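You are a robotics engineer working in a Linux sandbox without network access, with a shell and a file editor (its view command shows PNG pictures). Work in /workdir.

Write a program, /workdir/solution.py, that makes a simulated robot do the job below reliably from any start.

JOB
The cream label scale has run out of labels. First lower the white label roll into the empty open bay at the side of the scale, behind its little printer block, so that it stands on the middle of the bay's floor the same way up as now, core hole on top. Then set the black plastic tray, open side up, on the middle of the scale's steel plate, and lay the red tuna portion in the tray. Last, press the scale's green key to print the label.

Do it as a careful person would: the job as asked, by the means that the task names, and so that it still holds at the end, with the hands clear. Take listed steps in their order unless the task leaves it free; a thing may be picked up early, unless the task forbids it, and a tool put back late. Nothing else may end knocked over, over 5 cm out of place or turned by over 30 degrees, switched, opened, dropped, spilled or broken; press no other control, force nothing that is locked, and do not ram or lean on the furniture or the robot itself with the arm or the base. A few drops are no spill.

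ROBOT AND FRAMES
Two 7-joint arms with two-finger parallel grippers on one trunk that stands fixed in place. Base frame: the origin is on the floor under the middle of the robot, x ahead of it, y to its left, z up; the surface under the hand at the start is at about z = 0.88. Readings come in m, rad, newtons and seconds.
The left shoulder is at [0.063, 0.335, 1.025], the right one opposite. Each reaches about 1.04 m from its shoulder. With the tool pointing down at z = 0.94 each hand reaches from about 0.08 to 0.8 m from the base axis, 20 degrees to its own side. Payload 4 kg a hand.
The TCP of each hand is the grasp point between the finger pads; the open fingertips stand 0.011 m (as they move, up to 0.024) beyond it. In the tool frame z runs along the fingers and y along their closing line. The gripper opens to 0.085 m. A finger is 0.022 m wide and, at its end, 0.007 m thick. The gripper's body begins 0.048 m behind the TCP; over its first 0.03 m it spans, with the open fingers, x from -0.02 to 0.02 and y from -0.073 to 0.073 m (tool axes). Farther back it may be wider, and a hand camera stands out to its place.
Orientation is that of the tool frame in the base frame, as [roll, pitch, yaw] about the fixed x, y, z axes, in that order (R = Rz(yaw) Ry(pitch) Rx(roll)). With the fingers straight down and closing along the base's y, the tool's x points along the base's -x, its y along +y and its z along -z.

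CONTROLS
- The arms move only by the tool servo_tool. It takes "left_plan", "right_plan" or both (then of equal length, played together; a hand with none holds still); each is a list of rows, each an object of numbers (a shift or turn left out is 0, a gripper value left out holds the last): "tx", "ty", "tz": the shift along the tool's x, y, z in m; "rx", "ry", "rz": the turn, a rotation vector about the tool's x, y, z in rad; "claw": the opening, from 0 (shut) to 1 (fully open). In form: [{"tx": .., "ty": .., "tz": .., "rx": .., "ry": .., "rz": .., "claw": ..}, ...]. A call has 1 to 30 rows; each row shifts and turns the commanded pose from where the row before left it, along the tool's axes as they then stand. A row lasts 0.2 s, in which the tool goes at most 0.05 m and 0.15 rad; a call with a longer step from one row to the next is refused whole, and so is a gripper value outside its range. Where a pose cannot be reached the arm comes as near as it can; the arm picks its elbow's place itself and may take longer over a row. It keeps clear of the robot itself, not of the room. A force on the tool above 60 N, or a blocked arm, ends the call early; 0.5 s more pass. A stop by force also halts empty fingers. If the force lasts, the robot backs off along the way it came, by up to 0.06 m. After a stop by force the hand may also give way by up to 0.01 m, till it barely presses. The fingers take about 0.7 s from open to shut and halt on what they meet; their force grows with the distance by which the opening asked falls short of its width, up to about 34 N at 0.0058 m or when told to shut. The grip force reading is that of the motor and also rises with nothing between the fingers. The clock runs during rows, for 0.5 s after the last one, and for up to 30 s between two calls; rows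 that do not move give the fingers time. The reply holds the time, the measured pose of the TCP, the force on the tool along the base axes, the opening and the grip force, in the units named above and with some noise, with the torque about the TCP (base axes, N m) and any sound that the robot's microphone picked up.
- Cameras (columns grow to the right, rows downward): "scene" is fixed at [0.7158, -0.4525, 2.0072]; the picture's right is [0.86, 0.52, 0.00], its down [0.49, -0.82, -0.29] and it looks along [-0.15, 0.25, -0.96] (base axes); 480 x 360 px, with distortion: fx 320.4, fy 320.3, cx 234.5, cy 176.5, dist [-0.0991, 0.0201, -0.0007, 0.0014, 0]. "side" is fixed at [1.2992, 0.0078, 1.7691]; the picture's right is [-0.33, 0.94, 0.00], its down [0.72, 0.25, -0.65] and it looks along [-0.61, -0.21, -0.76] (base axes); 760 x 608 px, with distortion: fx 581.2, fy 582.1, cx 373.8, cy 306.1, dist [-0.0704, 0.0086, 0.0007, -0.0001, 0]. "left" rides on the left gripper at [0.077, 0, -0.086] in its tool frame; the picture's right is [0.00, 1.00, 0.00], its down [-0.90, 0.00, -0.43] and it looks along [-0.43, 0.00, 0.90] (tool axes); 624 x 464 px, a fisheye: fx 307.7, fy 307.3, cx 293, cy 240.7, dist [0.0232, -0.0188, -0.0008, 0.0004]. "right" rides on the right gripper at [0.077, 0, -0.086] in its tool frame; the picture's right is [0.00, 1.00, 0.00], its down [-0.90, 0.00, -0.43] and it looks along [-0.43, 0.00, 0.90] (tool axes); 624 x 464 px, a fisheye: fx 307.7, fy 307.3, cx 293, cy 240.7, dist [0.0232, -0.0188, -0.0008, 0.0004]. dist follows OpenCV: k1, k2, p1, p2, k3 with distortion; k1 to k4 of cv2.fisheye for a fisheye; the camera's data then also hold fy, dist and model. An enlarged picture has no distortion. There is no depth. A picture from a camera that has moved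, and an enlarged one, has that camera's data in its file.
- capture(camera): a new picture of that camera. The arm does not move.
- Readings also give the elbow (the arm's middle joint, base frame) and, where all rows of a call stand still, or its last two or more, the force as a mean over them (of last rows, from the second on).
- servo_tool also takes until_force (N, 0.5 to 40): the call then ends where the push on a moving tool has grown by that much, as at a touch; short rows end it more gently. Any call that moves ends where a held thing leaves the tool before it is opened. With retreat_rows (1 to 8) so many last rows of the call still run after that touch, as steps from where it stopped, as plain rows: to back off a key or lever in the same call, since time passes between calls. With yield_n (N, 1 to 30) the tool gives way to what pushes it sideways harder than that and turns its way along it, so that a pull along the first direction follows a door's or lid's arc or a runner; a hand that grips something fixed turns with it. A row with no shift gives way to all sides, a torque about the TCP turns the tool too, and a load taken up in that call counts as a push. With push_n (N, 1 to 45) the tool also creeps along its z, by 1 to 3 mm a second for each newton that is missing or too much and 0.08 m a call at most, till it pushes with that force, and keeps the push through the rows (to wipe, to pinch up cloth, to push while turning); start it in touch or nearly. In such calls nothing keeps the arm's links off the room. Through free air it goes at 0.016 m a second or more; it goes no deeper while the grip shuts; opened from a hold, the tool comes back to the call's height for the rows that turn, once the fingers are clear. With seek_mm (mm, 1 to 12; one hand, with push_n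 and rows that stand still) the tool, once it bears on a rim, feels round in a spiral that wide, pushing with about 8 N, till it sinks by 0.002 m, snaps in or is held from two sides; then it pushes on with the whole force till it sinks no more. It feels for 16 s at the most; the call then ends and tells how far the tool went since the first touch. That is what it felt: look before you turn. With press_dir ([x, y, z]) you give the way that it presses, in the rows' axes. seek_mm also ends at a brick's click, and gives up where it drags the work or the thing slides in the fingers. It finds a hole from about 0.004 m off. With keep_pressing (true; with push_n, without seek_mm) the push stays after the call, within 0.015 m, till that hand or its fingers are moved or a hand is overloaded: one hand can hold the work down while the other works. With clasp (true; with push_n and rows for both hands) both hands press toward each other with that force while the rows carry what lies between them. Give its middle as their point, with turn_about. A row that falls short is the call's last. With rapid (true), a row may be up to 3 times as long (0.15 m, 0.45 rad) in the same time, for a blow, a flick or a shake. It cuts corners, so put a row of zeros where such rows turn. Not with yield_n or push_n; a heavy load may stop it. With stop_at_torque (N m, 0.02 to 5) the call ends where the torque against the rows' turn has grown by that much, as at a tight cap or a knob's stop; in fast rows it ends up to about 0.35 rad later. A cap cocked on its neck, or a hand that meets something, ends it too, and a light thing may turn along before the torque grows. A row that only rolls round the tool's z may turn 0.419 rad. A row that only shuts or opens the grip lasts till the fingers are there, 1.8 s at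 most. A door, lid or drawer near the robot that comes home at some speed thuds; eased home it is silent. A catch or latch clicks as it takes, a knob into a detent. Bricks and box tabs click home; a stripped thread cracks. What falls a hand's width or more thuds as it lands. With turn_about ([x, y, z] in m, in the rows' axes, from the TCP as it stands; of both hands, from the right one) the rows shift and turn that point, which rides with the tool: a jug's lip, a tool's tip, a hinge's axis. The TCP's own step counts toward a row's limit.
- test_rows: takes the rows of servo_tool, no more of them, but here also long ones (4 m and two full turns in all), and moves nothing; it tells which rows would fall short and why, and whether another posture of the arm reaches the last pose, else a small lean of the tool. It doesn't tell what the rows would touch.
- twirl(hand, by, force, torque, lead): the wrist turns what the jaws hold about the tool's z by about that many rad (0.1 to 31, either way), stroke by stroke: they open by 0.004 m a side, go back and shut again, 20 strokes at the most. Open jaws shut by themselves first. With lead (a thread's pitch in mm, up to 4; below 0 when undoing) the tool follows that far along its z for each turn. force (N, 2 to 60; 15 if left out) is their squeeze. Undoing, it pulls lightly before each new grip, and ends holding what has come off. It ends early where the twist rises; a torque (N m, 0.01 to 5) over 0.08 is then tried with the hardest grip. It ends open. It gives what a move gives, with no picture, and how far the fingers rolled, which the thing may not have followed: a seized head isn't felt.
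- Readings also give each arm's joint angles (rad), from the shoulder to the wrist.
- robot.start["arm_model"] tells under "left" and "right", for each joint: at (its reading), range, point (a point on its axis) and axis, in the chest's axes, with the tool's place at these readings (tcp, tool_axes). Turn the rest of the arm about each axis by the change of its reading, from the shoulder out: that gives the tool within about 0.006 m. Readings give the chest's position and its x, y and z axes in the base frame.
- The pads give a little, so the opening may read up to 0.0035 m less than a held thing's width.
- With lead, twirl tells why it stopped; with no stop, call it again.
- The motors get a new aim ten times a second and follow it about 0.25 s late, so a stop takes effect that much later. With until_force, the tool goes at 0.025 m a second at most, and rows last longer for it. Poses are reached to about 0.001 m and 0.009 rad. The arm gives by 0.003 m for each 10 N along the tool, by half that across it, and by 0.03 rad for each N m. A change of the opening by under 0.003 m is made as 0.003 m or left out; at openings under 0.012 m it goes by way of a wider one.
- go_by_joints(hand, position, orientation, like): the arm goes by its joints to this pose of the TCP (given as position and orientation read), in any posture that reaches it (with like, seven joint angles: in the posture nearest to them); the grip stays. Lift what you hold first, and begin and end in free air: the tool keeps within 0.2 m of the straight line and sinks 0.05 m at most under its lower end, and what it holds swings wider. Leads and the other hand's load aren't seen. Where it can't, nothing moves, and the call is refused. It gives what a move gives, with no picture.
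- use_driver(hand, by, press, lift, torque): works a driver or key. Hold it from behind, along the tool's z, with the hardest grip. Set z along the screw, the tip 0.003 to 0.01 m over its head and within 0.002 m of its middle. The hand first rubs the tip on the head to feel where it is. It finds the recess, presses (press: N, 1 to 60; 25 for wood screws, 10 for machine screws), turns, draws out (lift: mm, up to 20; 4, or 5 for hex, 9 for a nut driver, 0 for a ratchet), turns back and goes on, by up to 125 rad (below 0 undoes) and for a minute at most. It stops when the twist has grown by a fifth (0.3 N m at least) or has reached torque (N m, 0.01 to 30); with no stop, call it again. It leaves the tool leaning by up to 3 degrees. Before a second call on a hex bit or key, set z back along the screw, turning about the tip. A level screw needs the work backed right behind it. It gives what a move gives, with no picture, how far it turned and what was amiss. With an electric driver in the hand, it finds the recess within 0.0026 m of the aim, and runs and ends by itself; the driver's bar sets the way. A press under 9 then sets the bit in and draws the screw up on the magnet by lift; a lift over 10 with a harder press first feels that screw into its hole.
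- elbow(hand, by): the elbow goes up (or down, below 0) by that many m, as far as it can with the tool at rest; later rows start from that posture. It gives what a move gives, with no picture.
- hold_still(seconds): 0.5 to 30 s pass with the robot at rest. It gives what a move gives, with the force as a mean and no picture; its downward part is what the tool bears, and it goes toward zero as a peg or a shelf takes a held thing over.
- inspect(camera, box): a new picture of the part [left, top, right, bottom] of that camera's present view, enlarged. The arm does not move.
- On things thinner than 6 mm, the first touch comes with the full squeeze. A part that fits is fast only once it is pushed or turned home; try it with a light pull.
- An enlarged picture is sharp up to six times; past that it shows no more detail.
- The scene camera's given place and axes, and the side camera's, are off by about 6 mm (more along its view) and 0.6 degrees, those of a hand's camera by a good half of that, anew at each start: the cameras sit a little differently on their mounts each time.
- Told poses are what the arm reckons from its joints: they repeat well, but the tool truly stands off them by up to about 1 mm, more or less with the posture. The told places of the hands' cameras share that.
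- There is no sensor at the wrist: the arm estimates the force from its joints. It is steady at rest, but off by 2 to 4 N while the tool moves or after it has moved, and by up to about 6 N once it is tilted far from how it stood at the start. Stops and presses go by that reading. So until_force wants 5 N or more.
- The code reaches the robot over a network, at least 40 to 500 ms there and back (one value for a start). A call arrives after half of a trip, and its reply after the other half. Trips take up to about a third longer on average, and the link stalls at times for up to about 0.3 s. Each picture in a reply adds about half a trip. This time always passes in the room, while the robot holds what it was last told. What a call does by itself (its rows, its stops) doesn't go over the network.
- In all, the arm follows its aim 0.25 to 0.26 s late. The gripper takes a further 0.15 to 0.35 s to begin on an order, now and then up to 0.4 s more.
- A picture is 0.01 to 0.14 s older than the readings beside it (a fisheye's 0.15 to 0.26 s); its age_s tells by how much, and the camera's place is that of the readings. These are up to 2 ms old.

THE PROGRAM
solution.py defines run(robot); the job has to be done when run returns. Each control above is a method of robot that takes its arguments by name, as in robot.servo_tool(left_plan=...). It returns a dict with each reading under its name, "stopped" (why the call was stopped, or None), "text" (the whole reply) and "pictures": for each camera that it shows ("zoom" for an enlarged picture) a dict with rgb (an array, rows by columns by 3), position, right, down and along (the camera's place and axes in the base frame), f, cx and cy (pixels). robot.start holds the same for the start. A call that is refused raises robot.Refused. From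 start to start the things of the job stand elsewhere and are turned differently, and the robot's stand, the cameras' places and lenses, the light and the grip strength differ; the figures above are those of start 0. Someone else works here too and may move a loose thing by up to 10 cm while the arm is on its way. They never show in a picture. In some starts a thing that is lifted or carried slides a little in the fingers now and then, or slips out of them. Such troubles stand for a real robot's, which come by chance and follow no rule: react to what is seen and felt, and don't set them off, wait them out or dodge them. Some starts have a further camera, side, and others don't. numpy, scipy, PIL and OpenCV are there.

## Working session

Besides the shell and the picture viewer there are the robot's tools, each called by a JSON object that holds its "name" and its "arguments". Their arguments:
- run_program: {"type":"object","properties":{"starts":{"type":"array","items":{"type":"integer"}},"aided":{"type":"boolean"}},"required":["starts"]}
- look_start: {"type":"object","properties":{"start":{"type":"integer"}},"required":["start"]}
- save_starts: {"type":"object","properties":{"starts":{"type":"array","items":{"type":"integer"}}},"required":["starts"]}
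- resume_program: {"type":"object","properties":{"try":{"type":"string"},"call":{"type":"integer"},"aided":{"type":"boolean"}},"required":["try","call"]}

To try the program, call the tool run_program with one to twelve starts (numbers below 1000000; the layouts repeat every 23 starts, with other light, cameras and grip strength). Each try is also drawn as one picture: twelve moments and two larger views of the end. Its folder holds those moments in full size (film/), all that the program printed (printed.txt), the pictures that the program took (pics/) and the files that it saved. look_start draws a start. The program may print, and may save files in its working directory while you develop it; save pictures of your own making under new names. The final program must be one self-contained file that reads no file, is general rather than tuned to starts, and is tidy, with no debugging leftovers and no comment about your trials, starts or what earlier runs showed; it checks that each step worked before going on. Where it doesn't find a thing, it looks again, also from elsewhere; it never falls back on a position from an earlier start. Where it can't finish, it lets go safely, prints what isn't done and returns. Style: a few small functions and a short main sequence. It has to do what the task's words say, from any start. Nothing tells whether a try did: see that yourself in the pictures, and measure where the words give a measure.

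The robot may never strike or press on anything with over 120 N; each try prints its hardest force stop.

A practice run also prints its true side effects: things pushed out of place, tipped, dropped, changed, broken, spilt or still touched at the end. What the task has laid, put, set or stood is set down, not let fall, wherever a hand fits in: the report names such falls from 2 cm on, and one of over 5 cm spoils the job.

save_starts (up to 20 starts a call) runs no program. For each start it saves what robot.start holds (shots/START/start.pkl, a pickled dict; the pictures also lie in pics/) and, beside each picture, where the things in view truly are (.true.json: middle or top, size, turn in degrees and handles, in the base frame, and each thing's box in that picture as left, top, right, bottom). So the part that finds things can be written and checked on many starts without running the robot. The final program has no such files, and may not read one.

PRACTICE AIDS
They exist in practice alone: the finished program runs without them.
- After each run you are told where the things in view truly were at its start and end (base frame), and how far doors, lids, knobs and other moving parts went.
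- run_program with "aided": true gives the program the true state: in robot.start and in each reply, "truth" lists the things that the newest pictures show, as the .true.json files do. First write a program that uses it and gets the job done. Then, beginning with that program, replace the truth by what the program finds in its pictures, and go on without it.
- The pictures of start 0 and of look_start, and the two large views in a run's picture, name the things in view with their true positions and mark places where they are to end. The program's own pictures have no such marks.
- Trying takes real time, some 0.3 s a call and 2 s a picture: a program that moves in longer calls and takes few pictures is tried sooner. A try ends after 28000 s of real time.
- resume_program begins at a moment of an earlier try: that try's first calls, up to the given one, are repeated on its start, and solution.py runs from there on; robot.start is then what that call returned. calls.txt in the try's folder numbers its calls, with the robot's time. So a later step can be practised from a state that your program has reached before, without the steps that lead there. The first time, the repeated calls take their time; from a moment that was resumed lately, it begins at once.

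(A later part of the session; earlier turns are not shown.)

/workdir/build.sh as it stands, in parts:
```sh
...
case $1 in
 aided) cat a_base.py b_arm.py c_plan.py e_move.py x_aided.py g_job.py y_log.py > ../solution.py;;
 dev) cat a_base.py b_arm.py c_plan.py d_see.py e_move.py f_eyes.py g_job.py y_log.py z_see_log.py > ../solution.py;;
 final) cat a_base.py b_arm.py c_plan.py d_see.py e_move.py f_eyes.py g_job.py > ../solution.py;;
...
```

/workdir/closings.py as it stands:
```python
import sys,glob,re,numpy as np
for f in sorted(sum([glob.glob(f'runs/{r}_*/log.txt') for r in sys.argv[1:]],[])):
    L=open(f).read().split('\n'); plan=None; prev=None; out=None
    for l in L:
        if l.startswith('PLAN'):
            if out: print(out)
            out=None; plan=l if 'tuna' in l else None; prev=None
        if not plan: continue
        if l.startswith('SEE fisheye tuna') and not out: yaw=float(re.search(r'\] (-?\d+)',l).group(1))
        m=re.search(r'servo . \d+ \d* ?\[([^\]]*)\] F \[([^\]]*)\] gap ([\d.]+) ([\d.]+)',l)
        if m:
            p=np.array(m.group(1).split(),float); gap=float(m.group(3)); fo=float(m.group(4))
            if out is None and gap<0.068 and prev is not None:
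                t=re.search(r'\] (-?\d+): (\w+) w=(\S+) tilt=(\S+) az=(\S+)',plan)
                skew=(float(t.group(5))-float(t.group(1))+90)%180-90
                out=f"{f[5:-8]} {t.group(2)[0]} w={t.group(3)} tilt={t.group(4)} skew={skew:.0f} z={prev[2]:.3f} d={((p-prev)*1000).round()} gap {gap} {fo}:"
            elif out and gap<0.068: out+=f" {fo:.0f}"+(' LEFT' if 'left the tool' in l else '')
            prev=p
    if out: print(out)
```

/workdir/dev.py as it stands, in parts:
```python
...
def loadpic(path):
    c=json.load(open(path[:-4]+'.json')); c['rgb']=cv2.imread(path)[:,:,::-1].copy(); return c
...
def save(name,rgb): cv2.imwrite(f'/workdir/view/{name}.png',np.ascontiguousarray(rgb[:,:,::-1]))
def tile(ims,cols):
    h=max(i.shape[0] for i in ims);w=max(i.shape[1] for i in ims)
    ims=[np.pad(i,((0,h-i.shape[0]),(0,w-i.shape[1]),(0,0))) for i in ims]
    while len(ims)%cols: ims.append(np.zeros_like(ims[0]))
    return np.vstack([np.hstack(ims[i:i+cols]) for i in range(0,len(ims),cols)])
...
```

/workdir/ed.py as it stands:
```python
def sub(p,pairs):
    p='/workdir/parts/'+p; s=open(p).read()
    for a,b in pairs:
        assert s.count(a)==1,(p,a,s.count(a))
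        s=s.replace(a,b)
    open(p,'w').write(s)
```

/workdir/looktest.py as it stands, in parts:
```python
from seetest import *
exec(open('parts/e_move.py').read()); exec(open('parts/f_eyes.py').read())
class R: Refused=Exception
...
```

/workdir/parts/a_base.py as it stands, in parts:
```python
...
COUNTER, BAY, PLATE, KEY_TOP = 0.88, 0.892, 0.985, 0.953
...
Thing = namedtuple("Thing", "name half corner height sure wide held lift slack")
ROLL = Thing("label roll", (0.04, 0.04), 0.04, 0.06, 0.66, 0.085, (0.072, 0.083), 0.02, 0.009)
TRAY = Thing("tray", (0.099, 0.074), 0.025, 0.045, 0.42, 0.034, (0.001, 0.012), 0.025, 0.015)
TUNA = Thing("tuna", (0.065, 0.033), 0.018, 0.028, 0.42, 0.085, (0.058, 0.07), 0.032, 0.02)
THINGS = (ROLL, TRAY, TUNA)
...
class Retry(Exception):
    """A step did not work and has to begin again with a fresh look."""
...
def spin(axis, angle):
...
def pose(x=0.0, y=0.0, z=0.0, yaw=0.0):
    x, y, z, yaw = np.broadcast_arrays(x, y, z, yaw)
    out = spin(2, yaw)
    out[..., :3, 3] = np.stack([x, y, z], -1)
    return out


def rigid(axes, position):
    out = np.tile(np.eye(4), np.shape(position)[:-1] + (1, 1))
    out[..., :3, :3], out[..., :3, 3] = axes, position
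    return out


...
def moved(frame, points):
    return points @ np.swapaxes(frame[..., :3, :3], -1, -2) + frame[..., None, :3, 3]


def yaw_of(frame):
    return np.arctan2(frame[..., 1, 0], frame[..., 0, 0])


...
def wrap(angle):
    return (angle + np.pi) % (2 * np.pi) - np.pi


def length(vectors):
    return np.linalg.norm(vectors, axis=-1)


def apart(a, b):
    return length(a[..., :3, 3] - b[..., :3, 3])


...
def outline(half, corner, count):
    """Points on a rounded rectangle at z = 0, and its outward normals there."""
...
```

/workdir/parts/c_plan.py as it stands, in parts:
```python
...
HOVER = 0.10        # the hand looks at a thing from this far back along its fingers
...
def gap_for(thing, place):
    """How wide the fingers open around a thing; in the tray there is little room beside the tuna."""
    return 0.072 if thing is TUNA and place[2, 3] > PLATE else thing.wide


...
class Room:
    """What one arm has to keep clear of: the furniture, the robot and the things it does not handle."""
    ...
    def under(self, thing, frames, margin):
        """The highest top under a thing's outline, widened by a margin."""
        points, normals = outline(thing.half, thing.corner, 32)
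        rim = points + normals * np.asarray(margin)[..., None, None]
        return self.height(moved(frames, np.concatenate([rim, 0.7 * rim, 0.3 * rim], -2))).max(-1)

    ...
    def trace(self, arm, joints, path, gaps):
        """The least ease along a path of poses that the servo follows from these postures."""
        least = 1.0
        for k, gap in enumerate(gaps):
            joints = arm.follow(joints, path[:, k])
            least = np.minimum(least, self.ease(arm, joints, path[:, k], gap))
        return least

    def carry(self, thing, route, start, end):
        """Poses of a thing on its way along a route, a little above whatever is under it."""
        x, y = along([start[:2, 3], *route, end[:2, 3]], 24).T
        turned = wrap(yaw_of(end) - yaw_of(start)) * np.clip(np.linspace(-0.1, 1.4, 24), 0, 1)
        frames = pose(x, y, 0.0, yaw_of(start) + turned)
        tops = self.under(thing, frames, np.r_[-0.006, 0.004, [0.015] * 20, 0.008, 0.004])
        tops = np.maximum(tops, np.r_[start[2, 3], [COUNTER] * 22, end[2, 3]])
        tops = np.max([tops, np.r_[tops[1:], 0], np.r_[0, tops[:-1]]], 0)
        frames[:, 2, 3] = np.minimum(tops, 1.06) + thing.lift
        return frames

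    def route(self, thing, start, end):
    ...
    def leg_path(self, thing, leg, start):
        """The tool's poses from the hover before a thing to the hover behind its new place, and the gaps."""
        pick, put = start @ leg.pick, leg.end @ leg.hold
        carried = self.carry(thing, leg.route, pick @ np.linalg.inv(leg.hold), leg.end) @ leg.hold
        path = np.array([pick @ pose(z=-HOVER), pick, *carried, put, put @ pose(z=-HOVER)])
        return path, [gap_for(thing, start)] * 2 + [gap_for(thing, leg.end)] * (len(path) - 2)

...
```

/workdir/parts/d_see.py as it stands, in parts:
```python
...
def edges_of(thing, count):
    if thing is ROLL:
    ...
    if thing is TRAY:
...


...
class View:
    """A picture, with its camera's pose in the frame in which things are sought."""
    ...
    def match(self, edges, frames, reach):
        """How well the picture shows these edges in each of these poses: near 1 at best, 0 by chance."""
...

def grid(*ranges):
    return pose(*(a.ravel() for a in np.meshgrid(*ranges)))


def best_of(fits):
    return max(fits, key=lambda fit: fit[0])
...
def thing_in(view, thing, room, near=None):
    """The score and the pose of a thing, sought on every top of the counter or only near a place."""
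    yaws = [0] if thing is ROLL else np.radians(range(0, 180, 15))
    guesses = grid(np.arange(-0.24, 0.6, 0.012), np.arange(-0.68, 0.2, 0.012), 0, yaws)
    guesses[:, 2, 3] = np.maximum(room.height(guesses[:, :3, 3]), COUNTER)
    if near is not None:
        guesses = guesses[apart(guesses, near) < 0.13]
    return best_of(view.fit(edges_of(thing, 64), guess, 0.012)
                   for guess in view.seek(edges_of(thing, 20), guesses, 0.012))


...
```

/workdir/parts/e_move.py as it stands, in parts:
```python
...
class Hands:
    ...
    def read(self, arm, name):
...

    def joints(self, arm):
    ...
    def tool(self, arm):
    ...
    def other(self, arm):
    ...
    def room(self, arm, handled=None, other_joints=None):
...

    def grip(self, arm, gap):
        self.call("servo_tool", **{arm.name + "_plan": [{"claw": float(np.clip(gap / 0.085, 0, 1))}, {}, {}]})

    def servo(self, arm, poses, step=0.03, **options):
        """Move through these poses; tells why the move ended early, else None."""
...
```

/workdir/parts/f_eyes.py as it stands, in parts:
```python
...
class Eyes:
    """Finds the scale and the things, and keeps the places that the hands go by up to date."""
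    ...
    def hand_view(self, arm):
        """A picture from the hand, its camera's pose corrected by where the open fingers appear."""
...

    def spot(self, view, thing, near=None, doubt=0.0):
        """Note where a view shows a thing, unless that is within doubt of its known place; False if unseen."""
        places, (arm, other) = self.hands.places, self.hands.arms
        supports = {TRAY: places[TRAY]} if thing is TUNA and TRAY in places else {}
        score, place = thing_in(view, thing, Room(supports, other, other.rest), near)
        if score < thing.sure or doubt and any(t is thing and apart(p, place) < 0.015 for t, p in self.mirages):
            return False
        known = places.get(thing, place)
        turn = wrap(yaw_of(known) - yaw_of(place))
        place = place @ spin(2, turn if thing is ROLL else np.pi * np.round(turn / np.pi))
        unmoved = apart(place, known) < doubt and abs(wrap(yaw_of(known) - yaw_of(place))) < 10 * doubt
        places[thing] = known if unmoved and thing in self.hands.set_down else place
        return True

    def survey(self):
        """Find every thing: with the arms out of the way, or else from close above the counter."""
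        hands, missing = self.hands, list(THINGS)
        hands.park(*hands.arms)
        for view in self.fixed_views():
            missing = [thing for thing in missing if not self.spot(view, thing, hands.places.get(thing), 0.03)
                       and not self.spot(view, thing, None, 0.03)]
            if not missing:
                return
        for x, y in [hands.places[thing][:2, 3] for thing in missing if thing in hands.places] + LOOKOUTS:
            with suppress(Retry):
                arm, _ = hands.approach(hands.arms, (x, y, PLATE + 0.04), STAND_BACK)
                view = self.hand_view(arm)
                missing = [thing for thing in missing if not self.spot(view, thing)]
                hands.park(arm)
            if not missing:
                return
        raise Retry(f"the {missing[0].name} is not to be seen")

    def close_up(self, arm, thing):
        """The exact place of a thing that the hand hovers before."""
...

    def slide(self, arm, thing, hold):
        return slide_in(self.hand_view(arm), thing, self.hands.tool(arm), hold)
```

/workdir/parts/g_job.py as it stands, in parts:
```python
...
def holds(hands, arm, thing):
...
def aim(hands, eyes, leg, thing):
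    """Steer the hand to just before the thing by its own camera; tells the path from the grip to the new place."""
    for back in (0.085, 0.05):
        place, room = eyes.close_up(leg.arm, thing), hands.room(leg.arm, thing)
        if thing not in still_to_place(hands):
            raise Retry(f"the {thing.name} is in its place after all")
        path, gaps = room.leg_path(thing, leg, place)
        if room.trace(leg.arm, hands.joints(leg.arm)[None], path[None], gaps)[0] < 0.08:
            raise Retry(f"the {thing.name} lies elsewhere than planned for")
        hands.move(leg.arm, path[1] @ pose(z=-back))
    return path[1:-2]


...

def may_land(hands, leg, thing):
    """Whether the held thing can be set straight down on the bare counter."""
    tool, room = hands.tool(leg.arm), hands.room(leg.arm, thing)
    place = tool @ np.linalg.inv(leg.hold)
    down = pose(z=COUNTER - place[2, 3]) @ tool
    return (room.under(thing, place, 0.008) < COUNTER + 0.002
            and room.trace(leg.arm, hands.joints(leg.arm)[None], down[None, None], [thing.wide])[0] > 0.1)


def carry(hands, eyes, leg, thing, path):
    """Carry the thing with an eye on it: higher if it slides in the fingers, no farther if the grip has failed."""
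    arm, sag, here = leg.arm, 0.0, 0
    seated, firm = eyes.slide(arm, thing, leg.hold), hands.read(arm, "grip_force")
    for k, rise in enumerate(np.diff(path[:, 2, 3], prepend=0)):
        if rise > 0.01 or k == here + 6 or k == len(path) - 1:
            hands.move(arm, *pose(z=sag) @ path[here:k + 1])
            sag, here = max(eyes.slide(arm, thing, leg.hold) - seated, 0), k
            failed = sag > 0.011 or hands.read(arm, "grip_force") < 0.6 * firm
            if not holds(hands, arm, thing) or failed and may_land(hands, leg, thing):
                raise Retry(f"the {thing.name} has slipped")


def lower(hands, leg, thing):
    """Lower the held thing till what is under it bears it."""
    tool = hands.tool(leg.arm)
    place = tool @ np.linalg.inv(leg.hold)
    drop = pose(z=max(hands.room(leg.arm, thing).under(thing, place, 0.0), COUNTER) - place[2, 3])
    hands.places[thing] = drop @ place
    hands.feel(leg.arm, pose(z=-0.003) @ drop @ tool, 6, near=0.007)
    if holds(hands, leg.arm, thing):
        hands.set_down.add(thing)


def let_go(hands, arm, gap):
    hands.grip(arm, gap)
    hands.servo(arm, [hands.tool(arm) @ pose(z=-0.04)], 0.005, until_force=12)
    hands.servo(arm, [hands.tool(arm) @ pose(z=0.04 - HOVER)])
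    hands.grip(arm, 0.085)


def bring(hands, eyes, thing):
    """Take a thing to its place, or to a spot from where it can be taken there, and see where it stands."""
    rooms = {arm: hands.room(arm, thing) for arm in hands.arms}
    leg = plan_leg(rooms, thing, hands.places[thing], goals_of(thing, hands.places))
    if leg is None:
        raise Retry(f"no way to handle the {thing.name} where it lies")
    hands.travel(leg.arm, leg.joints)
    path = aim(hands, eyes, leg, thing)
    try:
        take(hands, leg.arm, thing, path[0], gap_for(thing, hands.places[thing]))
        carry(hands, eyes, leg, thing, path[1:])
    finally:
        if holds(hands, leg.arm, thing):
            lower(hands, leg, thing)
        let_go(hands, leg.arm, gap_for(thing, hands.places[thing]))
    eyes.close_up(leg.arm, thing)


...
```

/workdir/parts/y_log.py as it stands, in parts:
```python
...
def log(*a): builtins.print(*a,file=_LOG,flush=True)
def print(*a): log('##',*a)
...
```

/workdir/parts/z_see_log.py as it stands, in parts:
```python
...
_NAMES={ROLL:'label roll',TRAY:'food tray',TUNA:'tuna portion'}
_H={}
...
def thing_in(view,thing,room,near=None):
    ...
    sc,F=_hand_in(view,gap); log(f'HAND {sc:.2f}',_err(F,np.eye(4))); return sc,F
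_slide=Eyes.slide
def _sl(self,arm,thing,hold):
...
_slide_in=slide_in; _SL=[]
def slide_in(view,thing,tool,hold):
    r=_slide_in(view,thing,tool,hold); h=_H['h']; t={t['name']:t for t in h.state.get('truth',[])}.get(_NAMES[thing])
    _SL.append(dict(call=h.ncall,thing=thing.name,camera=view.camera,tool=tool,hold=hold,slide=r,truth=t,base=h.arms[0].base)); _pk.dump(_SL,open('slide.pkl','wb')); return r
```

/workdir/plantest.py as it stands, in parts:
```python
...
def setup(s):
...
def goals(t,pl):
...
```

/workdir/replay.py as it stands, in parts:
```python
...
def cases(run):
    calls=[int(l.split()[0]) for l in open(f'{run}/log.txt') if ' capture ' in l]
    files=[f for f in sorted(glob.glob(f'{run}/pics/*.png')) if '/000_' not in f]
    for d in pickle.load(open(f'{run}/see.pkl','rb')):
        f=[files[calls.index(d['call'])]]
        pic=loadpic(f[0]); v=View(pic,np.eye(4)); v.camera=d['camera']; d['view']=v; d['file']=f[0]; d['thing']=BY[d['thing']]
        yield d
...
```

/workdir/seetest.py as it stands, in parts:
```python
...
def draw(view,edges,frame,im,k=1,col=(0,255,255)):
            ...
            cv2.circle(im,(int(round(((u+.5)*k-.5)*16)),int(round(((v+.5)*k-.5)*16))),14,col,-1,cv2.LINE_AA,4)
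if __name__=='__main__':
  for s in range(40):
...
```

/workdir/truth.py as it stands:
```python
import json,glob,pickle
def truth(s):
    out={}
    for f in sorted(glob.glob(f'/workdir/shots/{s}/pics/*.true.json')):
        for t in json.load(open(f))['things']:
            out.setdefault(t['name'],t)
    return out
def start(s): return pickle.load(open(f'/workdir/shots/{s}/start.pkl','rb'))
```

```bash
cd /workdir; for f in runs/023_*/log.txt; do echo "== $f"; grep -E "^##" $f | grep -v Done | cut -c1-120; done; python seestats.py 023; python closings.py 023 | cut -c1-130; cat > slidestats.py <<'EOF'
import sys,glob,re
for f in sorted(sum([glob.glob(f'runs/{r}_*/log.txt') for r in sys.argv[1:]],[])):
    ref=None
    for l in open(f):
        if l.startswith('PLAN'): ref=None
        m=re.match(r'SLIDE (.*) (-?\d+) true \[(.*)\] tilt (\d+)',l)
        if m:
            e=int(m.group(2)); t=[float(x) for x in m.group(3).split()]
            if ref is None:
                ref=(e,t[2])
                if abs(e)>16 or max(map(abs,t))>4: print(f[5:-8],'REF',l.strip())
            elif abs(e-ref[0]+t[2]-ref[1])>5 or ref[1]-t[2]>8: print(f[5:-8],'ref',ref[0],l.strip())
EOF
python slidestats.py 023; grep -ho "arm_clear=[-0-9.]*" runs/02[23]_*/log.txt | sort -t= -k2 -n | head -3; grep -ho "dq=[0-9.]*" runs/02[23]_*/log.txt | sort -t= -k2 -n | tail -3
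```

```text
== runs/023_start10/log.txt
== runs/023_start11/log.txt
== runs/023_start13/log.txt
== runs/023_start19/log.txt
== runs/023_start20/log.txt
== runs/023_start22/log.txt
== runs/023_start4/log.txt
## Looking again: out of reach.
== runs/023_start7/log.txt
## Looking again: the tray is not in the grip.
023_start20 97 radial tray 0.45 [-0.005 -0.018  0.985] 161 err [ -7.6 -16.    0.5  -4.3] tilt 0
023_start20 137 radial tray 0.44 [-0.006 -0.017  0.985] 160 err [ -7.7 -14.9   0.5  -5.3] tilt 0
023_start4 79 radial tray 0.37 [ 0.253 -0.269  0.88 ] 88 err [12.4 75.1  0.5 25.7] tilt 0
023_start7 60 fisheye tray 0.46 [ 0.462 -0.298  0.88 ] 91 err [0.3 0.2 0.5 0.3] tilt 0
('fisheye', 'label roll') 27 score [0.77 0.78 0.8 ] err [0.9 1.2 1.3]
('fisheye', 'tray') 34 score [0.46 0.49 0.56] err [1.9 3.9 5.3]
('fisheye', 'tuna') 36 score [0.6  0.65 0.72] err [1.3 2.5 2.9]
('radial', 'label roll') 49 score [0.81 0.82 0.82] err [2.9 5.2 5.7]
('radial', 'tray') 50 score [0.37 0.5  0.67] err [ 2.8  6.5 76.1]
('radial', 'tuna') 49 score [0.53 0.58 0.69] err [ 2.6  4.5 12.5]
023_start10 l w=0.78 tilt=45 skew=0 z=0.905 d=[0. 0. 0.] gap 0.0605 9.6: 10 10 10 10 9 10
023_start10 r w=0.54 tilt=36 skew=7 z=0.905 d=[0. 0. 1.] gap 0.0608 11.5: 11 10 11 11 10 11 11 11 20 20 26 20 19
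023_start11 l w=0.72 tilt=36 skew=8 z=0.905 d=[0. 0. 1.] gap 0.0609 11.9: 11 11 11 11 11 11 11 11 25 25 26 26 25
023_start13 l w=0.56 tilt=36 skew=0 z=0.905 d=[0. 1. 1.] gap 0.0609 11.9: 12 12 11 9 9 9 9 29 28 26 29 28
023_start19 l w=0.16 tilt=55 skew=15 z=0.903 d=[0. 0. 1.] gap 0.0625 16.6: 17 17 17 17 13 12
023_start19 r w=0.28 tilt=36 skew=0 z=0.906 d=[0. 0. 0.] gap 0.0599 10.5: 11 10 10 10 9 10 10 11 25 25 21 25 25
023_start20 l w=0.72 tilt=55 skew=0 z=0.903 d=[0. 0. 1.] gap 0.0603 13.3: 10 11 10 10 11 10
023_start20 r w=0.30 tilt=36 skew=0 z=0.906 d=[0. 0. 0.] gap 0.0603 13.3: 12 13 13 13 12 12 13 24 24 22 24 24
023_start22 l w=0.49 tilt=36 skew=-7 z=0.904 d=[-1.  1.  3.] gap 0.0615 12.2: 12 12 12 12 11 12 32 32 30 32 32
023_start4 l w=0.60 tilt=36 skew=0 z=0.905 d=[0. 0. 1.] gap 0.0608 11.7: 11 10 11 11 11 11 12 34 34 32 34 34
023_start7 l w=0.43 tilt=36 skew=-7 z=0.905 d=[0. 1. 1.] gap 0.0616 17.9: 18 18 18 17 17 18
023_start7 r w=0.63 tilt=36 skew=0 z=0.904 d=[0. 0. 1.] gap 0.0608 13.2: 13 13 12 12 12 13 12 13 28 28 25 28 28
arm_clear=0.008
arm_clear=0.008
arm_clear=0.024
dq=0.23
dq=0.36
dq=0.37
```

```bash
cd /workdir && short(){ grep -v -E "hold_still|capture|HAND" | cut -c1-230; }; grep -H "arm_clear=0.0[012]" runs/02[23]_*/log.txt | cut -c1-230; echo; grep -B14 -A14 "out of reach" runs/023_start4/log.txt | short; echo; grep -B22 -A12 "not in the grip" runs/023_start7/log.txt | short | sed -E 's/ q \[[^]]*\]//'
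```

```text
runs/022_start0/log.txt:176 t=292 servo r 4  [ 0.501 -0.111  1.089] F [-0.3 -2.5 -3.3] gap 0.0339 0.1 q [-0.08  0.57 -1.4   1.7   1.25  1.03 -1.02] dq=0.01 arm_clear=0.008  
runs/022_start0/log.txt:177 t=294 servo r 3  [ 0.501 -0.111  1.088] F [-0.2 -2.5 -3.3] gap 0.0851 0.0 q [-0.08  0.57 -1.4   1.7   1.25  1.03 -1.02] dq=0.00 arm_clear=0.008  
runs/022_start6/log.txt:284 t=509 servo r 7 10 [ 0.13  -0.211  0.973] F [-0.9 -0.7  3. ] gap 0.0 34.2 q [ 0.24  0.89 -0.02  0.96  0.    0.56  0.01] dq=0.01 arm_clear=0.025  ['heard: click']
runs/022_start9/log.txt:43 t=77 servo l 11 6 [0.236 0.015 0.93 ] F [-0.8 -0.1 -0.4] gap 0.0793 42.3 q [-0.14  0.55  0.18  1.7  -0.82  0.95  1.84] dq=0.01 arm_clear=0.024 stopped in row 11 (left hand): the force on the tool changed
runs/022_start9/log.txt:44 t=78 servo l 3  [0.236 0.015 0.93 ] F [-1.  -0.3  0.1] gap 0.0853 0.0 q [-0.14  0.55  0.18  1.7  -0.82  0.95  1.84] dq=0.00 arm_clear=0.024  
runs/023_start19/log.txt:229 t=375 servo r 7 10 [ 0.13  -0.211  0.973] F [-2.  -1.3  4.8] gap 0.0 21.0 q [ 0.24  0.89 -0.01  0.96 -0.02  0.55  0.04] dq=0.01 arm_clear=0.025  ['heard: click']
runs/023_start20/log.txt:187 t=322 servo r 7 10 [ 0.13  -0.21   0.971] F [ 0.1 -2.3  3.9] gap 0.0 22.3 q [ 0.25  0.89 -0.    0.97 -0.01  0.54  0.02] dq=0.01 arm_clear=0.025  ['heard: click']
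runs/023_start20/log.txt:191 t=329 go_by r 0  [0.069 0.039 1.277] F [ 0.4 -2.3  0.8] gap 0.0849 0.0 q [ 0.01  0.34  0.02  1.03  0.02  0.95 -0.21] dq=0.03 arm_clear=0.029  

65 t=137 servo l 3  [ 0.355 -0.251  0.919] F [ 0.3 -0.6 -1. ] gap 0.0028 36.7 q [-0.03  0.46  0.11  1.86  0.62  0.87 -2.16] dq=0.00 arm_clear=0.030  
SLIDE tray -2 true [ 0. -3.  1.] tilt 0
68 t=141 servo l 6  [ 0.357 -0.251  1.05 ] F [ 1.6 -1.6 -0.8] gap 0.0028 37.2 q [-0.04  0.28  0.09  1.64  0.51  1.2  -1.92] dq=0.02 arm_clear=0.131  
SLIDE tray 1 true [  2. -13.  -4.] tilt 47
71 t=147 servo l 12  [ 0.302 -0.208  1.062] F [-9.9  9.7 13.2] gap 0.004 37.3 q [-0.06  0.25 -0.05  1.66  0.57  1.04 -1.6 ] dq=0.06 arm_clear=0.128  
72 t=148 servo l 9 6 [ 0.301 -0.209  1.062] F [-0.2  1.4 -0.7] gap 0.0032 36.5 q [-0.06  0.25 -0.04  1.66  0.57  1.05 -1.61] dq=0.11 arm_clear=0.129 stopped in row 3 (left hand): the force on the tool changed by as much as w 
73 t=150 servo l 3  [ 0.301 -0.208  1.062] F [1.6 0.1 0.1] gap 0.034 0.0 q [-0.06  0.25 -0.05  1.66  0.56  1.04 -1.59] dq=0.01 arm_clear=0.129  
74 t=153 servo l 10 12 [ 0.31  -0.19   1.096] F [-0.3  0.7 -3.3] gap 0.034 0.0 q [-0.03  0.21 -0.06  1.6   0.54  1.15 -1.58] dq=0.01 arm_clear=0.164  
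75 t=154 servo l 3  [ 0.324 -0.163  1.147] F [ 1.7 -0.7 -2.9] gap 0.034 0.1 q [ 0.02  0.16 -0.08  1.5   0.52  1.32 -1.56] dq=0.00 arm_clear=0.205  
76 t=157 servo l 3  [ 0.324 -0.163  1.147] F [ 1.6 -0.8 -3. ] gap 0.0848 0.0 q [ 0.02  0.16 -0.08  1.5   0.52  1.32 -1.56] dq=0.00 arm_clear=0.206  
## Looking again: out of reach.
77 t=159 go_by l 0  [ 0.465 -0.272  1.17 ] F [ 1.2 -1.4 -1.6] gap 0.0848 0.1 q [-0.26  0.02  0.15  1.48  0.26  1.51 -1.56] dq=0.19 arm_clear=0.273  
78 t=162 go_by l 0  [ 0.587 -0.286  1.204] F [ 1.5 -0.6 -3.2] gap 0.0848 0.0 q [-0.85 -0.1   0.04  1.45  0.    1.7  -1.56] dq=0.05 arm_clear=0.270  
SEE radial label roll 0.82 [0.236 0.012 0.892] 35 err [-1.1 -0.9  0. ] tilt 0
SEE radial tray 0.37 [ 0.253 -0.269  0.88 ] 88 err [12.4 75.1  0.5 25.7] tilt 0
SEE radial tray 0.67 [ 0.239 -0.343  0.88 ] 62 err [-1.6  0.6  0.5 -0.2] tilt 0
SEE radial tuna 0.68 [ 0.217 -0.612  0.88 ] 84 err [-1.2 -0.6 -0.  -0.2] tilt 0
PLAN tray from [ 0.239 -0.343  0.88 ] 62: left w=0.80 tilt=29 az=-114 end=[0.    0.    0.985] 0 via=[(0.19, -0.12)] q=[-1.2  0.4 -1.1  1.8  0.9  0.8 -1.4] 0.3s
80 t=166 go_by l 0  [ 0.495 -0.378  1.087] F [-1.1  1.1 -1. ] gap 0.0848 0.1 q [-0.99  0.17 -0.45  1.63  0.44  1.26 -1.44] dq=0.06 arm_clear=0.264  
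81 t=169 go_by l 0  [ 0.332 -0.34   1.007] F [-0.9  0.2 -2.2] gap 0.0848 0.0 q [-1.19  0.41 -0.98  1.81  0.86  0.8  -1.31] dq=0.08 arm_clear=0.148  
SEE fisheye tray 0.60 [ 0.24  -0.343  0.88 ] 62 err [-1.4  0.1  0.5 -0.2] tilt 0

SEE radial tray 0.73 [ 0.462 -0.3    0.88 ] 91 err [ 0.6  0.2  0.5 -0.2] tilt 0
SEE radial tuna 0.69 [ 0.317 -0.476  0.88 ] 70 err [-0.3  0.7 -0.   0.2] tilt 0
PLAN tray from [ 0.462 -0.3    0.88 ] 91: left w=1.00 tilt=8 az=-89 end=[ 0.45 -0.2   0.88] 90 via=[] q=[ 0.2  0.5  0.   1.2 -0.1  1.3 -1. ] 7.0s
57 t=104 go_by l 0  [ 0.826 -0.396  1.132] F [0.1 0.3 0.3] gap 0.0851 0.0 dq=0.01 arm_clear=0.399  
58 t=106 go_by l 0  [ 0.543 -0.299  1.018] F [-0.1 -0.9 -0.7] gap 0.0851 0.1 dq=0.01 arm_clear=0.203  
SEE fisheye tray 0.46 [ 0.462 -0.298  0.88 ] 91 err [0.3 0.2 0.5 0.3] tilt 0
61 t=110 servo l 2  [ 0.542 -0.296  1.004] F [-0.6 -0.4  0.1] gap 0.0851 0.1 dq=0.01 arm_clear=0.188  
SEE fisheye tray 0.47 [ 0.465 -0.296  0.88 ] 89 err [ 3.6  1.6  0.5 -2.1] tilt 0
64 t=113 servo l 3  [ 0.539 -0.297  0.97 ] F [ 0.7  0.1 -0.7] gap 0.0851 0.1 dq=0.00 arm_clear=0.154  
65 t=115 servo l 3  [ 0.539 -0.297  0.97 ] F [ 0.6  0.2 -0.5] gap 0.0338 0.0 dq=0.00 arm_clear=0.154  
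66 t=118 servo l 12 7 [ 0.532 -0.298  0.919] F [ 0.7 -0.4 -1.1] gap 0.0338 0.1 dq=0.00 arm_clear=0.103  
67 t=120 servo l 3  [ 0.532 -0.298  0.919] F [ 0.6 -0.3 -1.3] gap 0.0 27.2 dq=0.00 arm_clear=0.104  
68 t=122 servo l 3  [ 0.532 -0.298  0.919] F [ 0.7 -0.2 -1.2] gap 0.0338 0.1 dq=0.00 arm_clear=0.104  
69 t=125 servo l 10 12 [ 0.538 -0.298  0.959] F [-0.2  0.6 -1. ] gap 0.0338 0.0 dq=0.00 arm_clear=0.143  
70 t=126 servo l 4  [ 0.547 -0.298  1.018] F [ 0.4  0.1 -0.6] gap 0.0338 0.1 dq=0.00 arm_clear=0.202  
71 t=128 servo l 3  [ 0.546 -0.298  1.018] F [ 0.2  0.  -0.6] gap 0.0847 0.0 dq=0.00 arm_clear=0.201  
## Looking again: the tray is not in the grip.
72 t=131 go_by l 0  [ 0.827 -0.395  1.131] F [-0.6  0.5 -1.2] gap 0.0847 0.1 dq=0.02 arm_clear=0.400  
73 t=133 go_by l 0  [ 1.054 -0.294  1.204] F [-0.4 -0.7  0.7] gap 0.0847 0.0 dq=0.06 arm_clear=0.421  
SEE radial label roll 0.82 [0.237 0.014 0.892] 34 err [-1.4  2.   0. ] tilt 0
SEE radial tray 0.72 [ 0.41  -0.285  0.88 ] 91 err [-0.4  0.2  0.5  0.3] tilt 0
SEE radial tuna 0.69 [ 0.317 -0.476  0.88 ] 70 err [-0.2  1.  -0.   0.2] tilt 0
PLAN tray from [ 0.41  -0.285  0.88 ] 91: right w=0.58 tilt=41 az=-82 end=[0.    0.    0.985] 15 via=[(0.19, -0.12)] q=[ 0.1  0.9 -1.2  1.5  1.4  0.9 -0.8] 0.3s
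75 t=138 go_by r 0  [0.362 0.327 1.204] F [ 2.1  0.9 -0.3] gap 0.0851 0.0 dq=0.00 arm_clear=0.126  
76 t=141 go_by r 0  [0.248 0.214 1.114] F [1.6 0.5 0.7] gap 0.0851 0.1 dq=0.07 arm_clear=0.075  
77 t=144 go_by r 0  [ 0.267 -0.014  1.028] F [ 1.2  1.1 -1.3] gap 0.0851 0.1 dq=0.03 arm_clear=0.082  
78 t=147 go_by r 0  [ 0.487 -0.219  0.996] F [0.6 1.5 1. ] gap 0.0851 0.2 dq=0.06 arm_clear=0.078  
```

```bash
cd /workdir && grep -B26 "^68 " runs/023_start4/log.txt | grep -E "PLAN|SEE|^6[0-9] " | cut -c1-170; cat > slides.py <<'EOF'
from seetest import *
from dev import loadpic
import pickle,glob
BY={t.name:t for t in THINGS}
def cases(run):
    calls=[int(l.split()[0]) for l in open(f'{run}/log.txt') if ' capture ' in l]
    files=[f for f in sorted(glob.glob(f'{run}/pics/*.png')) if '/000_' not in f]
    for d in pickle.load(open(f'{run}/slide.pkl','rb')):
        f=files[calls.index(d['call'])]
        v=View(loadpic(f),np.eye(4)); v.camera=d['camera']; d['view']=v; d['file']=f; d['thing']=BY[d['thing']]
        yield d
if __name__=='__main__':
    ims=[]
    for d in cases(sys.argv[1]):
        if d['call'] in map(int,sys.argv[2:]):
            im=d['view'].lens['rgb'].copy(); draw(d['view'],edges_of(d['thing'],64),d['tool']@np.linalg.inv(d['hold']),im); ims.append(im)
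    save('slides',tile(ims,min(len(ims),3)))
EOF
python slides.py runs/023_start4 67 70
```

```text
SEE radial label roll 0.82 [0.236 0.012 0.892] 23 err [-1.1 -1.4  0. ] tilt 0
SEE radial tray 0.67 [ 0.29  -0.267  0.88 ] 102 err [-1.6  2.6  0.5 -0.9] tilt 0
SEE radial tuna 0.68 [ 0.216 -0.612  0.88 ] 84 err [-1.5 -0.7 -0.   0. ] tilt 0
PLAN tray from [ 0.29  -0.267  0.88 ] 102: left w=0.81 tilt=29 az=-74 end=[0.    0.    0.985] 0 via=[(0.19, -0.12)] q=[ 0.   0.3  0.   1.8  0.6  1.1 -2.1] 0.6s
SEE fisheye tray 0.54 [ 0.295 -0.267  0.88 ] 99 err [ 3.   2.3  0.5 -4.5] tilt 0
60 hold_still {'seconds': 0.5}
61 capture {'camera': 'left'}
SEE fisheye tray 0.55 [ 0.291 -0.268  0.88 ] 105 err [-1.7  1.   0.5  1.5] tilt 0
62 t=130 servo l 3  [ 0.356 -0.227  0.964] F [ 1.7  1.1 -0.9] gap 0.0852 0.1 q [ 0.01  0.38  0.07  1.8   0.58  1.01 -2.13] dq=0.00 arm_clear=0.052  
63 t=132 servo l 3  [ 0.356 -0.227  0.964] F [ 1.8  1.1 -0.9] gap 0.034 0.1 q [ 0.01  0.38  0.07  1.8   0.58  1.01 -2.13] dq=0.00 arm_clear=0.052  
64 t=135 servo l 12 7 [ 0.356 -0.251  0.919] F [ 0.2 -0.6 -1.1] gap 0.034 0.1 q [-0.03  0.46  0.11  1.86  0.62  0.87 -2.16] dq=0.01 arm_clear=0.030  
65 t=137 servo l 3  [ 0.355 -0.251  0.919] F [ 0.3 -0.6 -1. ] gap 0.0028 36.7 q [-0.03  0.46  0.11  1.86  0.62  0.87 -2.16] dq=0.00 arm_clear=0.030  
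66 hold_still {'seconds': 0.5}
67 capture {'camera': 'left'}
68 t=141 servo l 6  [ 0.357 -0.251  1.05 ] F [ 1.6 -1.6 -0.8] gap 0.0028 37.2 q [-0.04  0.28  0.09  1.64  0.51  1.2  -1.92] dq=0.02 arm_clear=0.131  
```

View /workdir/view/slides.png

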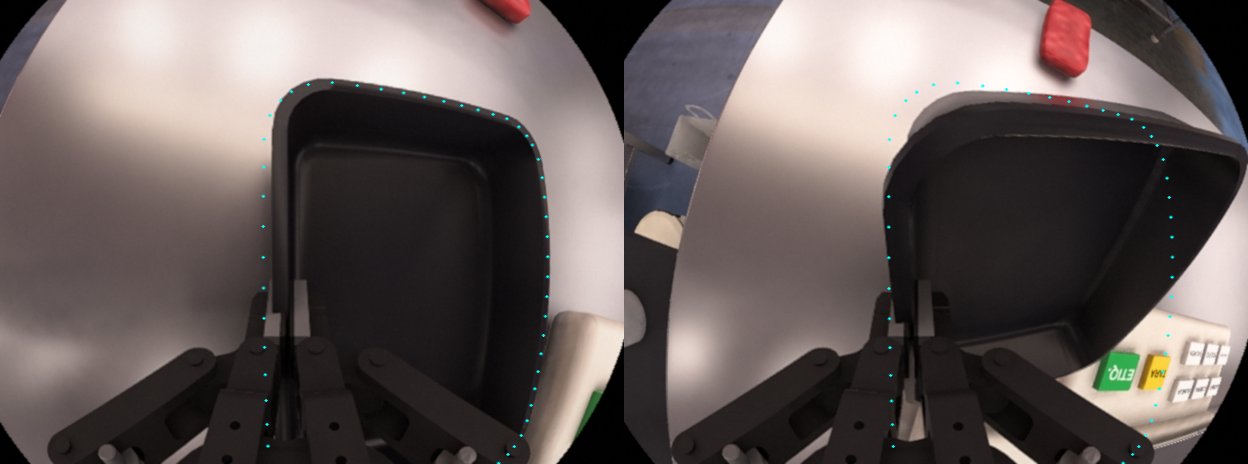

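```bash
cd /workdir && cat > slidetest.py <<'EOF'
from slides import *
def sag_in(view, thing, tool, hold):
    slides, swings = (a.ravel() for a in np.meshgrid(np.arange(-0.005, 0.045, 0.001), np.radians(np.r_[-60:-24:4,-24:25:2,28:61:4])))
    guesses = pose(z=-slides) @ tool @ spin(1, swings) @ np.linalg.inv(hold)
    scores = np.mean([view.match(edges_of(thing, 64), guesses, reach) for reach in (0.002, 0.005)],0)
    k=(scores - 0.2 * abs(swings) - PR*slides).argmax()
    foot=outline(thing.half,thing.corner,32)[0]
    low=lambda F: moved(F,foot)[:,2].min()
    return scores[k],slides[k],np.degrees(swings[k]),low(tool@np.linalg.inv(hold))-low(guesses[k])
PR=float(sys.argv[1])
res={}
for run in sorted(sum([glob.glob(f'runs/{r}_*') for r in sys.argv[2:]],[])):
    last=None
    for d in cases(run):
        sc,sl,sw,sag=sag_in(d['view'],d['thing'],d['tool'],d['hold']); t=d['truth']; th=d['thing']
        N=d['tool']@np.linalg.inv(d['hold']); tz=-((d['base']@[*t['centre'],1])-N@[0,0,th.height/2,1])[2]
        if last is None or not np.allclose(last,d['hold']) or N[2,3]<COUNTER+0.005: ref=(sc,sl,sw,sag,tz); last=d['hold']; res.setdefault(th.name+' ref',[]).append([sc,sl*1000,sw,sag*1000]); continue
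        row=[sc/ref[0],(sl-ref[1])*1000,sw-ref[2],(sag-ref[3])*1000]
        if t['tilt']<=2 and abs(tz-ref[4])<0.003: res.setdefault(th.name,[]).append(row)
        if row[0]<0.8 or abs(row[3])>6 or t['tilt']>2 or tz-ref[4]>0.004: print(run[5:],d['call'],th.name[:5],np.round(row,2),f"true slide {(tz-ref[4])*1000:.0f} tilt {t['tilt']}")
np.set_printoptions(precision=2)
for k,r in res.items(): print(k,len(r),'min',np.min(r,0),'max',np.max(r,0))
EOF
python slidetest.py 1.0 023
```

```text
023_start13 121 tray [ 1.1  5.  -2.   9.8] true slide 6 tilt 4
023_start13 124 tray [ 1.1  5.  -2.   9.7] true slide 5 tilt 4
023_start13 156 tuna [ 1.   3.  -2.   1.1] true slide 2 tilt 4
023_start13 159 tuna [ 1.   4.  -4.   0.6] true slide 4 tilt 9
023_start13 162 tuna [ 0.9  5.  -4.   1.5] true slide 5 tilt 8
023_start19 123 tray [0.8 6.  0.  6. ] true slide 7 tilt 3
023_start19 126 tray [0.9 5.  0.  5. ] true slide 7 tilt 3
023_start19 162 tuna [ 1.7 22.  36.  52.1] true slide 1 tilt 0
023_start19 165 tuna [ 1.7 23.  36.  53.2] true slide -0 tilt 1
023_start19 168 tuna [ 2.  23.  36.  53.3] true slide 1 tilt 0
023_start19 204 tuna [1.1 0.  0.  0.3] true slide 2 tilt 3
023_start19 207 tuna [1.  0.  0.  0.4] true slide 3 tilt 3
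023_start19 210 tuna [1.  1.  0.  1.4] true slide 2 tilt 3
023_start20 76 tray [ 1.   2.  -2.   6.6] true slide 3 tilt 3
023_start20 79 tray [ 1.   2.  -2.   6.5] true slide 3 tilt 3
023_start20 82 tray [ 0.9  2.  -2.   6.6] true slide 3 tilt 3
023_start20 85 tray [ 0.9  4.  -4.  13.1] true slide 7 tilt 5
023_start20 120 tuna [ 1.   0.  -2.  -1.6] true slide 2 tilt 3
023_start4 70 tray [ 0.5  3.  -2.   6.3] true slide 5 tilt 47
label roll ref 9 min [ 0.73 -2.   -2.   -2.  ] max [0.8 1.  0.  1. ]
label roll 53 min [ 0.97 -1.   -2.   -2.22] max [1.03 1.   2.   1.32]
tray ref 11 min [ 0.32 -2.   -2.   -2.  ] max [0.48 3.   0.   3.  ]
tray 51 min [ 0.84 -4.   -2.   -4.  ] max [1.16 2.   2.   3.81]
tuna ref 12 min [ 0.22 -2.    0.   -2.  ] max [ 0.62 15.   18.   31.3 ]
tuna 62 min [ 0.95 -2.   -4.   -3.67] max [ 1.99 23.   36.   53.33]
```

```bash
cd /workdir && python - <<'EOF'
from ed import sub
sub('a_base.py',[("0.06, 0.66, 0.085","0.06, 0.66, 0.085"),("0.045, 0.42, 0.034","0.045, 0.38, 0.034"),("0.028, 0.42, 0.085","0.028, 0.38, 0.085")])
sub('c_plan.py',[('''    def carry(self, thing, route, start, end):
        """Poses of a thing on its way along a route, a little above whatever is under it."""
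''','''    def way_out(self, thing, start):
        """The nearest pose on the same support where nothing stands close beside a thing or juts out over it."""
        frames = grid(*[np.linspace(-0.04, 0.04, 9)] * 2) @ start
        hemmed_in = self.under(thing, frames, 0.011) > start[2, 3] + 0.002
        return frames[(apart(frames, start) + hemmed_in).argmin()]

    def carry(self, thing, route, start, end):
        """Poses of a thing on its way along a route, a little above whatever is under it."""
        start = self.way_out(thing, start)
'''),
("np.r_[-0.006, 0.004, [0.015] * 20, 0.008, 0.004]","np.r_[0.0, 0.006, [0.015] * 20, 0.008, 0.004]"),
('''thing.lift
        return frames
''','''thing.lift
        return np.array([pose(z=0.002) @ start, *frames])
''')])
sub('d_see.py',[('''def grid(*ranges):
    return pose(*(a.ravel() for a in np.meshgrid(*ranges)))


''',''),
("guesses[apart(guesses, near) < 0.13]","guesses[length(guesses[:, :2, 3] - near[:2, 3]) < 0.13]")])
sub('a_base.py',[('''def rigid(axes, position):''','''def grid(*ranges):
    return pose(*(a.ravel() for a in np.meshgrid(*ranges)))


def rigid(axes, position):''')])
s=open('parts/d_see.py').read()
s=s[:s.index('def slide_in')]+'''def sag_in(view, thing, tool, hold):
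    """The score of a held thing, and how much lower it hangs for having slid or swung between the pads."""
    slides, swings = (a.ravel() for a in np.meshgrid(np.arange(-0.005, 0.045, 0.001), np.radians(range(-24, 25, 2))))
    guesses = pose(z=-slides) @ tool @ spin(1, swings) @ np.linalg.inv(hold)
    scores = np.mean([view.match(edges_of(thing, 64), guesses, reach) for reach in (0.002, 0.005)], 0)
    best = (scores - 0.2 * abs(swings) - slides).argmax()
    foot = moved(guesses[best], outline(thing.half, thing.corner, 32)[0])
    return scores[best], (tool @ np.linalg.inv(hold))[2, 3] - foot[:, 2].min()
'''
open('parts/d_see.py','w').write(s)
sub('e_move.py',[('''    def grip(self, arm, gap):''','''    def can_follow(self, arm, path, gaps, handled):
        return self.room(arm, handled).trace(arm, self.joints(arm)[None], np.array([path]), gaps)[0] > 0.08

    def grip(self, arm, gap):''')])
s=open('parts/f_eyes.py').read()
a=s.index('    def spot'); b=s.index('    def survey')
s=s[:a]+'''    def spot(self, view, thing, near=None, from_afar=False):
        """Note where a view shows a thing; False if it does not.

        A look from afar has to be surer, and does not overrule what a hand's camera has seen.
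        """
        places, (arm, other) = self.hands.places, self.hands.arms
        supports = {TRAY: places[TRAY]} if thing is TUNA and TRAY in places else {}
        score, place = thing_in(view, thing, Room(supports, other, other.rest), near)
        disproved = any(t is thing and apart(mirage, place) < 0.015 for t, mirage in self.mirages)
        if score < thing.sure or from_afar and (score < thing.sure + 0.05 or disproved):
            return False
        known = places.get(thing, place)
        turn = wrap(yaw_of(known) - yaw_of(place))
        if not (from_afar and thing in self.hands.set_down and apart(place, known) < 0.03):
            places[thing] = place @ spin(2, turn if thing is ROLL else np.pi * np.round(turn / np.pi))
        return True

'''+s[b:]
s=s[:s.index('    def slide')]+'''    def sag(self, arm, thing, hold):
        """See sag_in; the soft tuna has no sharp outline from so close, and its slipping is felt instead."""
        return (1.0, 0.0) if thing is TUNA else sag_in(self.hand_view(arm), thing, self.hands.tool(arm), hold)


'''
open('parts/f_eyes.py','w').write(s)
sub('f_eyes.py',[("hands.places.get(thing), 0.03)","hands.places.get(thing), True)"),("thing, None, 0.03)","thing, None, True)")])
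s=open('parts/g_job.py').read()
a=s.index('def may_land'); b=s.index('def lower')
s=s[:a]+'''def may_land(hands, leg, thing):
    """Whether the held thing can be set straight down on the bare counter."""
    tool = hands.tool(leg.arm)
    place = tool @ np.linalg.inv(leg.hold)
    return (hands.room(leg.arm, thing).under(thing, place, 0.005) < COUNTER + 0.002
            and hands.can_follow(leg.arm, [pose(z=COUNTER - place[2, 3]) @ tool], [thing.wide], thing))


def carry(hands, eyes, leg, thing, path):
    """Carry a thing with an eye on it: higher if it sags, no farther if the grip fails, back if it is blocked."""
    arm, sag, here = leg.arm, 0.0, 0
    (first_score, first_sag), first_force = eyes.sag(arm, thing, leg.hold), hands.read(arm, "grip_force")
    for k in range(1, len(path)):
        if path[k, 2, 3] > path[k - 1, 2, 3] + 0.01 or k == here + 6 or k == len(path) - 1:
            stopped = hands.servo(arm, pose(z=sag) @ path[here:k + 1])
            if not holds(hands, arm, thing):
                raise Retry(f"the {thing.name} has slipped out")
            if stopped:
                hands.servo(arm, pose(z=sag) @ path[max(here, 1):0:-1])
                raise Retry(stopped)
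            score, sag = eyes.sag(arm, thing, leg.hold)
            loose = score < 0.65 * first_score or hands.read(arm, "grip_force") < 0.6 * first_force
            sag, here = max(sag - first_sag, 0.03 * loose), k
            if sag > 0.012 and may_land(hands, leg, thing):
                raise Retry(f"the {thing.name} has slid in the fingers")


'''+s[b:]
open('parts/g_job.py','w').write(s)
sub('g_job.py',[('''        place, room = eyes.close_up(leg.arm, thing), hands.room(leg.arm, thing)
''','''        place = eyes.close_up(leg.arm, thing)
'''),('''room.leg_path(thing, leg, place)
        if room.trace(leg.arm, hands.joints(leg.arm)[None], path[None], gaps)[0] < 0.08:''','''hands.room(leg.arm, thing).leg_path(thing, leg, place)
        if not hands.can_follow(leg.arm, path, gaps, thing):'''),
('''def let_go(hands, arm, gap):
    hands.grip(arm, gap)
    hands.servo(arm, [hands.tool(arm) @ pose(z=-0.04)], 0.005, until_force=12)
    hands.servo(arm, [hands.tool(arm) @ pose(z=0.04 - HOVER)])
''','''def let_go(hands, arm, thing):
    """Open the fingers and draw them back from a thing."""
    gap, tool = gap_for(thing, hands.places[thing]), hands.tool(arm)
    hands.grip(arm, gap)
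    hands.servo(arm, [tool @ pose(z=-0.04)], 0.005, until_force=12)
    clear = hands.can_follow(arm, [tool @ pose(z=-HOVER)], [gap], thing)
    hands.servo(arm, [tool @ pose(z=-HOVER) if clear else pose(z=0.03) @ hands.tool(arm)])
'''),("let_go(hands, leg.arm, gap_for(thing, hands.places[thing]))","let_go(hands, leg.arm, thing)")])
s=open('parts/z_see_log.py').read()
s=s[:s.index('_slide=Eyes.slide')]+'''_sag_in=sag_in; _SL=[]
def sag_in(view,thing,tool,hold):
    r=_sag_in(view,thing,tool,hold); h=_H['h']; t={t['name']:t for t in h.state.get('truth',[])}.get(_NAMES[thing]); extra=''
    if t:
        N=tool@np.linalg.inv(hold); extra=f"true {(((h.arms[0].base@[*t['centre'],1])-N@[0,0,thing.height/2,1])[:3]*1000).round()} tilt {t['tilt']}"
    log(f"SLIDE {thing.name} {r[1]*1000:.0f} {extra} score {r[0]:.2f}")
    _SL.append(dict(call=h.ncall,thing=thing.name,camera=view.camera,tool=tool,hold=hold,slide=r,truth=t,base=h.arms[0].base)); _pk.dump(_SL,open('slide.pkl','wb')); return r
'''
open('parts/z_see_log.py','w').write(s)
EOF
./build.sh dev; python - <<'EOF'
from plantest import *
for s in range(23):
    st,arms,pl=setup(s); out=f'{s}:'
    for t in THINGS:
        r=Room({u:p for u,p in pl.items() if u is not t},arms[1],arms[1].rest)
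        w=r.way_out(t,pl[t]); d=(w-pl[t])[:2,3]*1000
        if abs(d).max()>1: out+=f' {t.name} at {pl[t][:2,3].round(3)} shift {d.round()}'
        pl[t]=goals(t,pl)[0]
    if 'shift' in out: print(out)
EOF
```

```text
1079 ../solution.py
0: label roll at [0.378 0.166] shift [  0. -10.]
1: label roll at [0.472 0.163] shift [  0. -10.]
4: tray at [ 0.292 -0.27 ] shift [ 10. -40.]
11: tray at [ 0.412 -0.073] shift [10.  0.]
```

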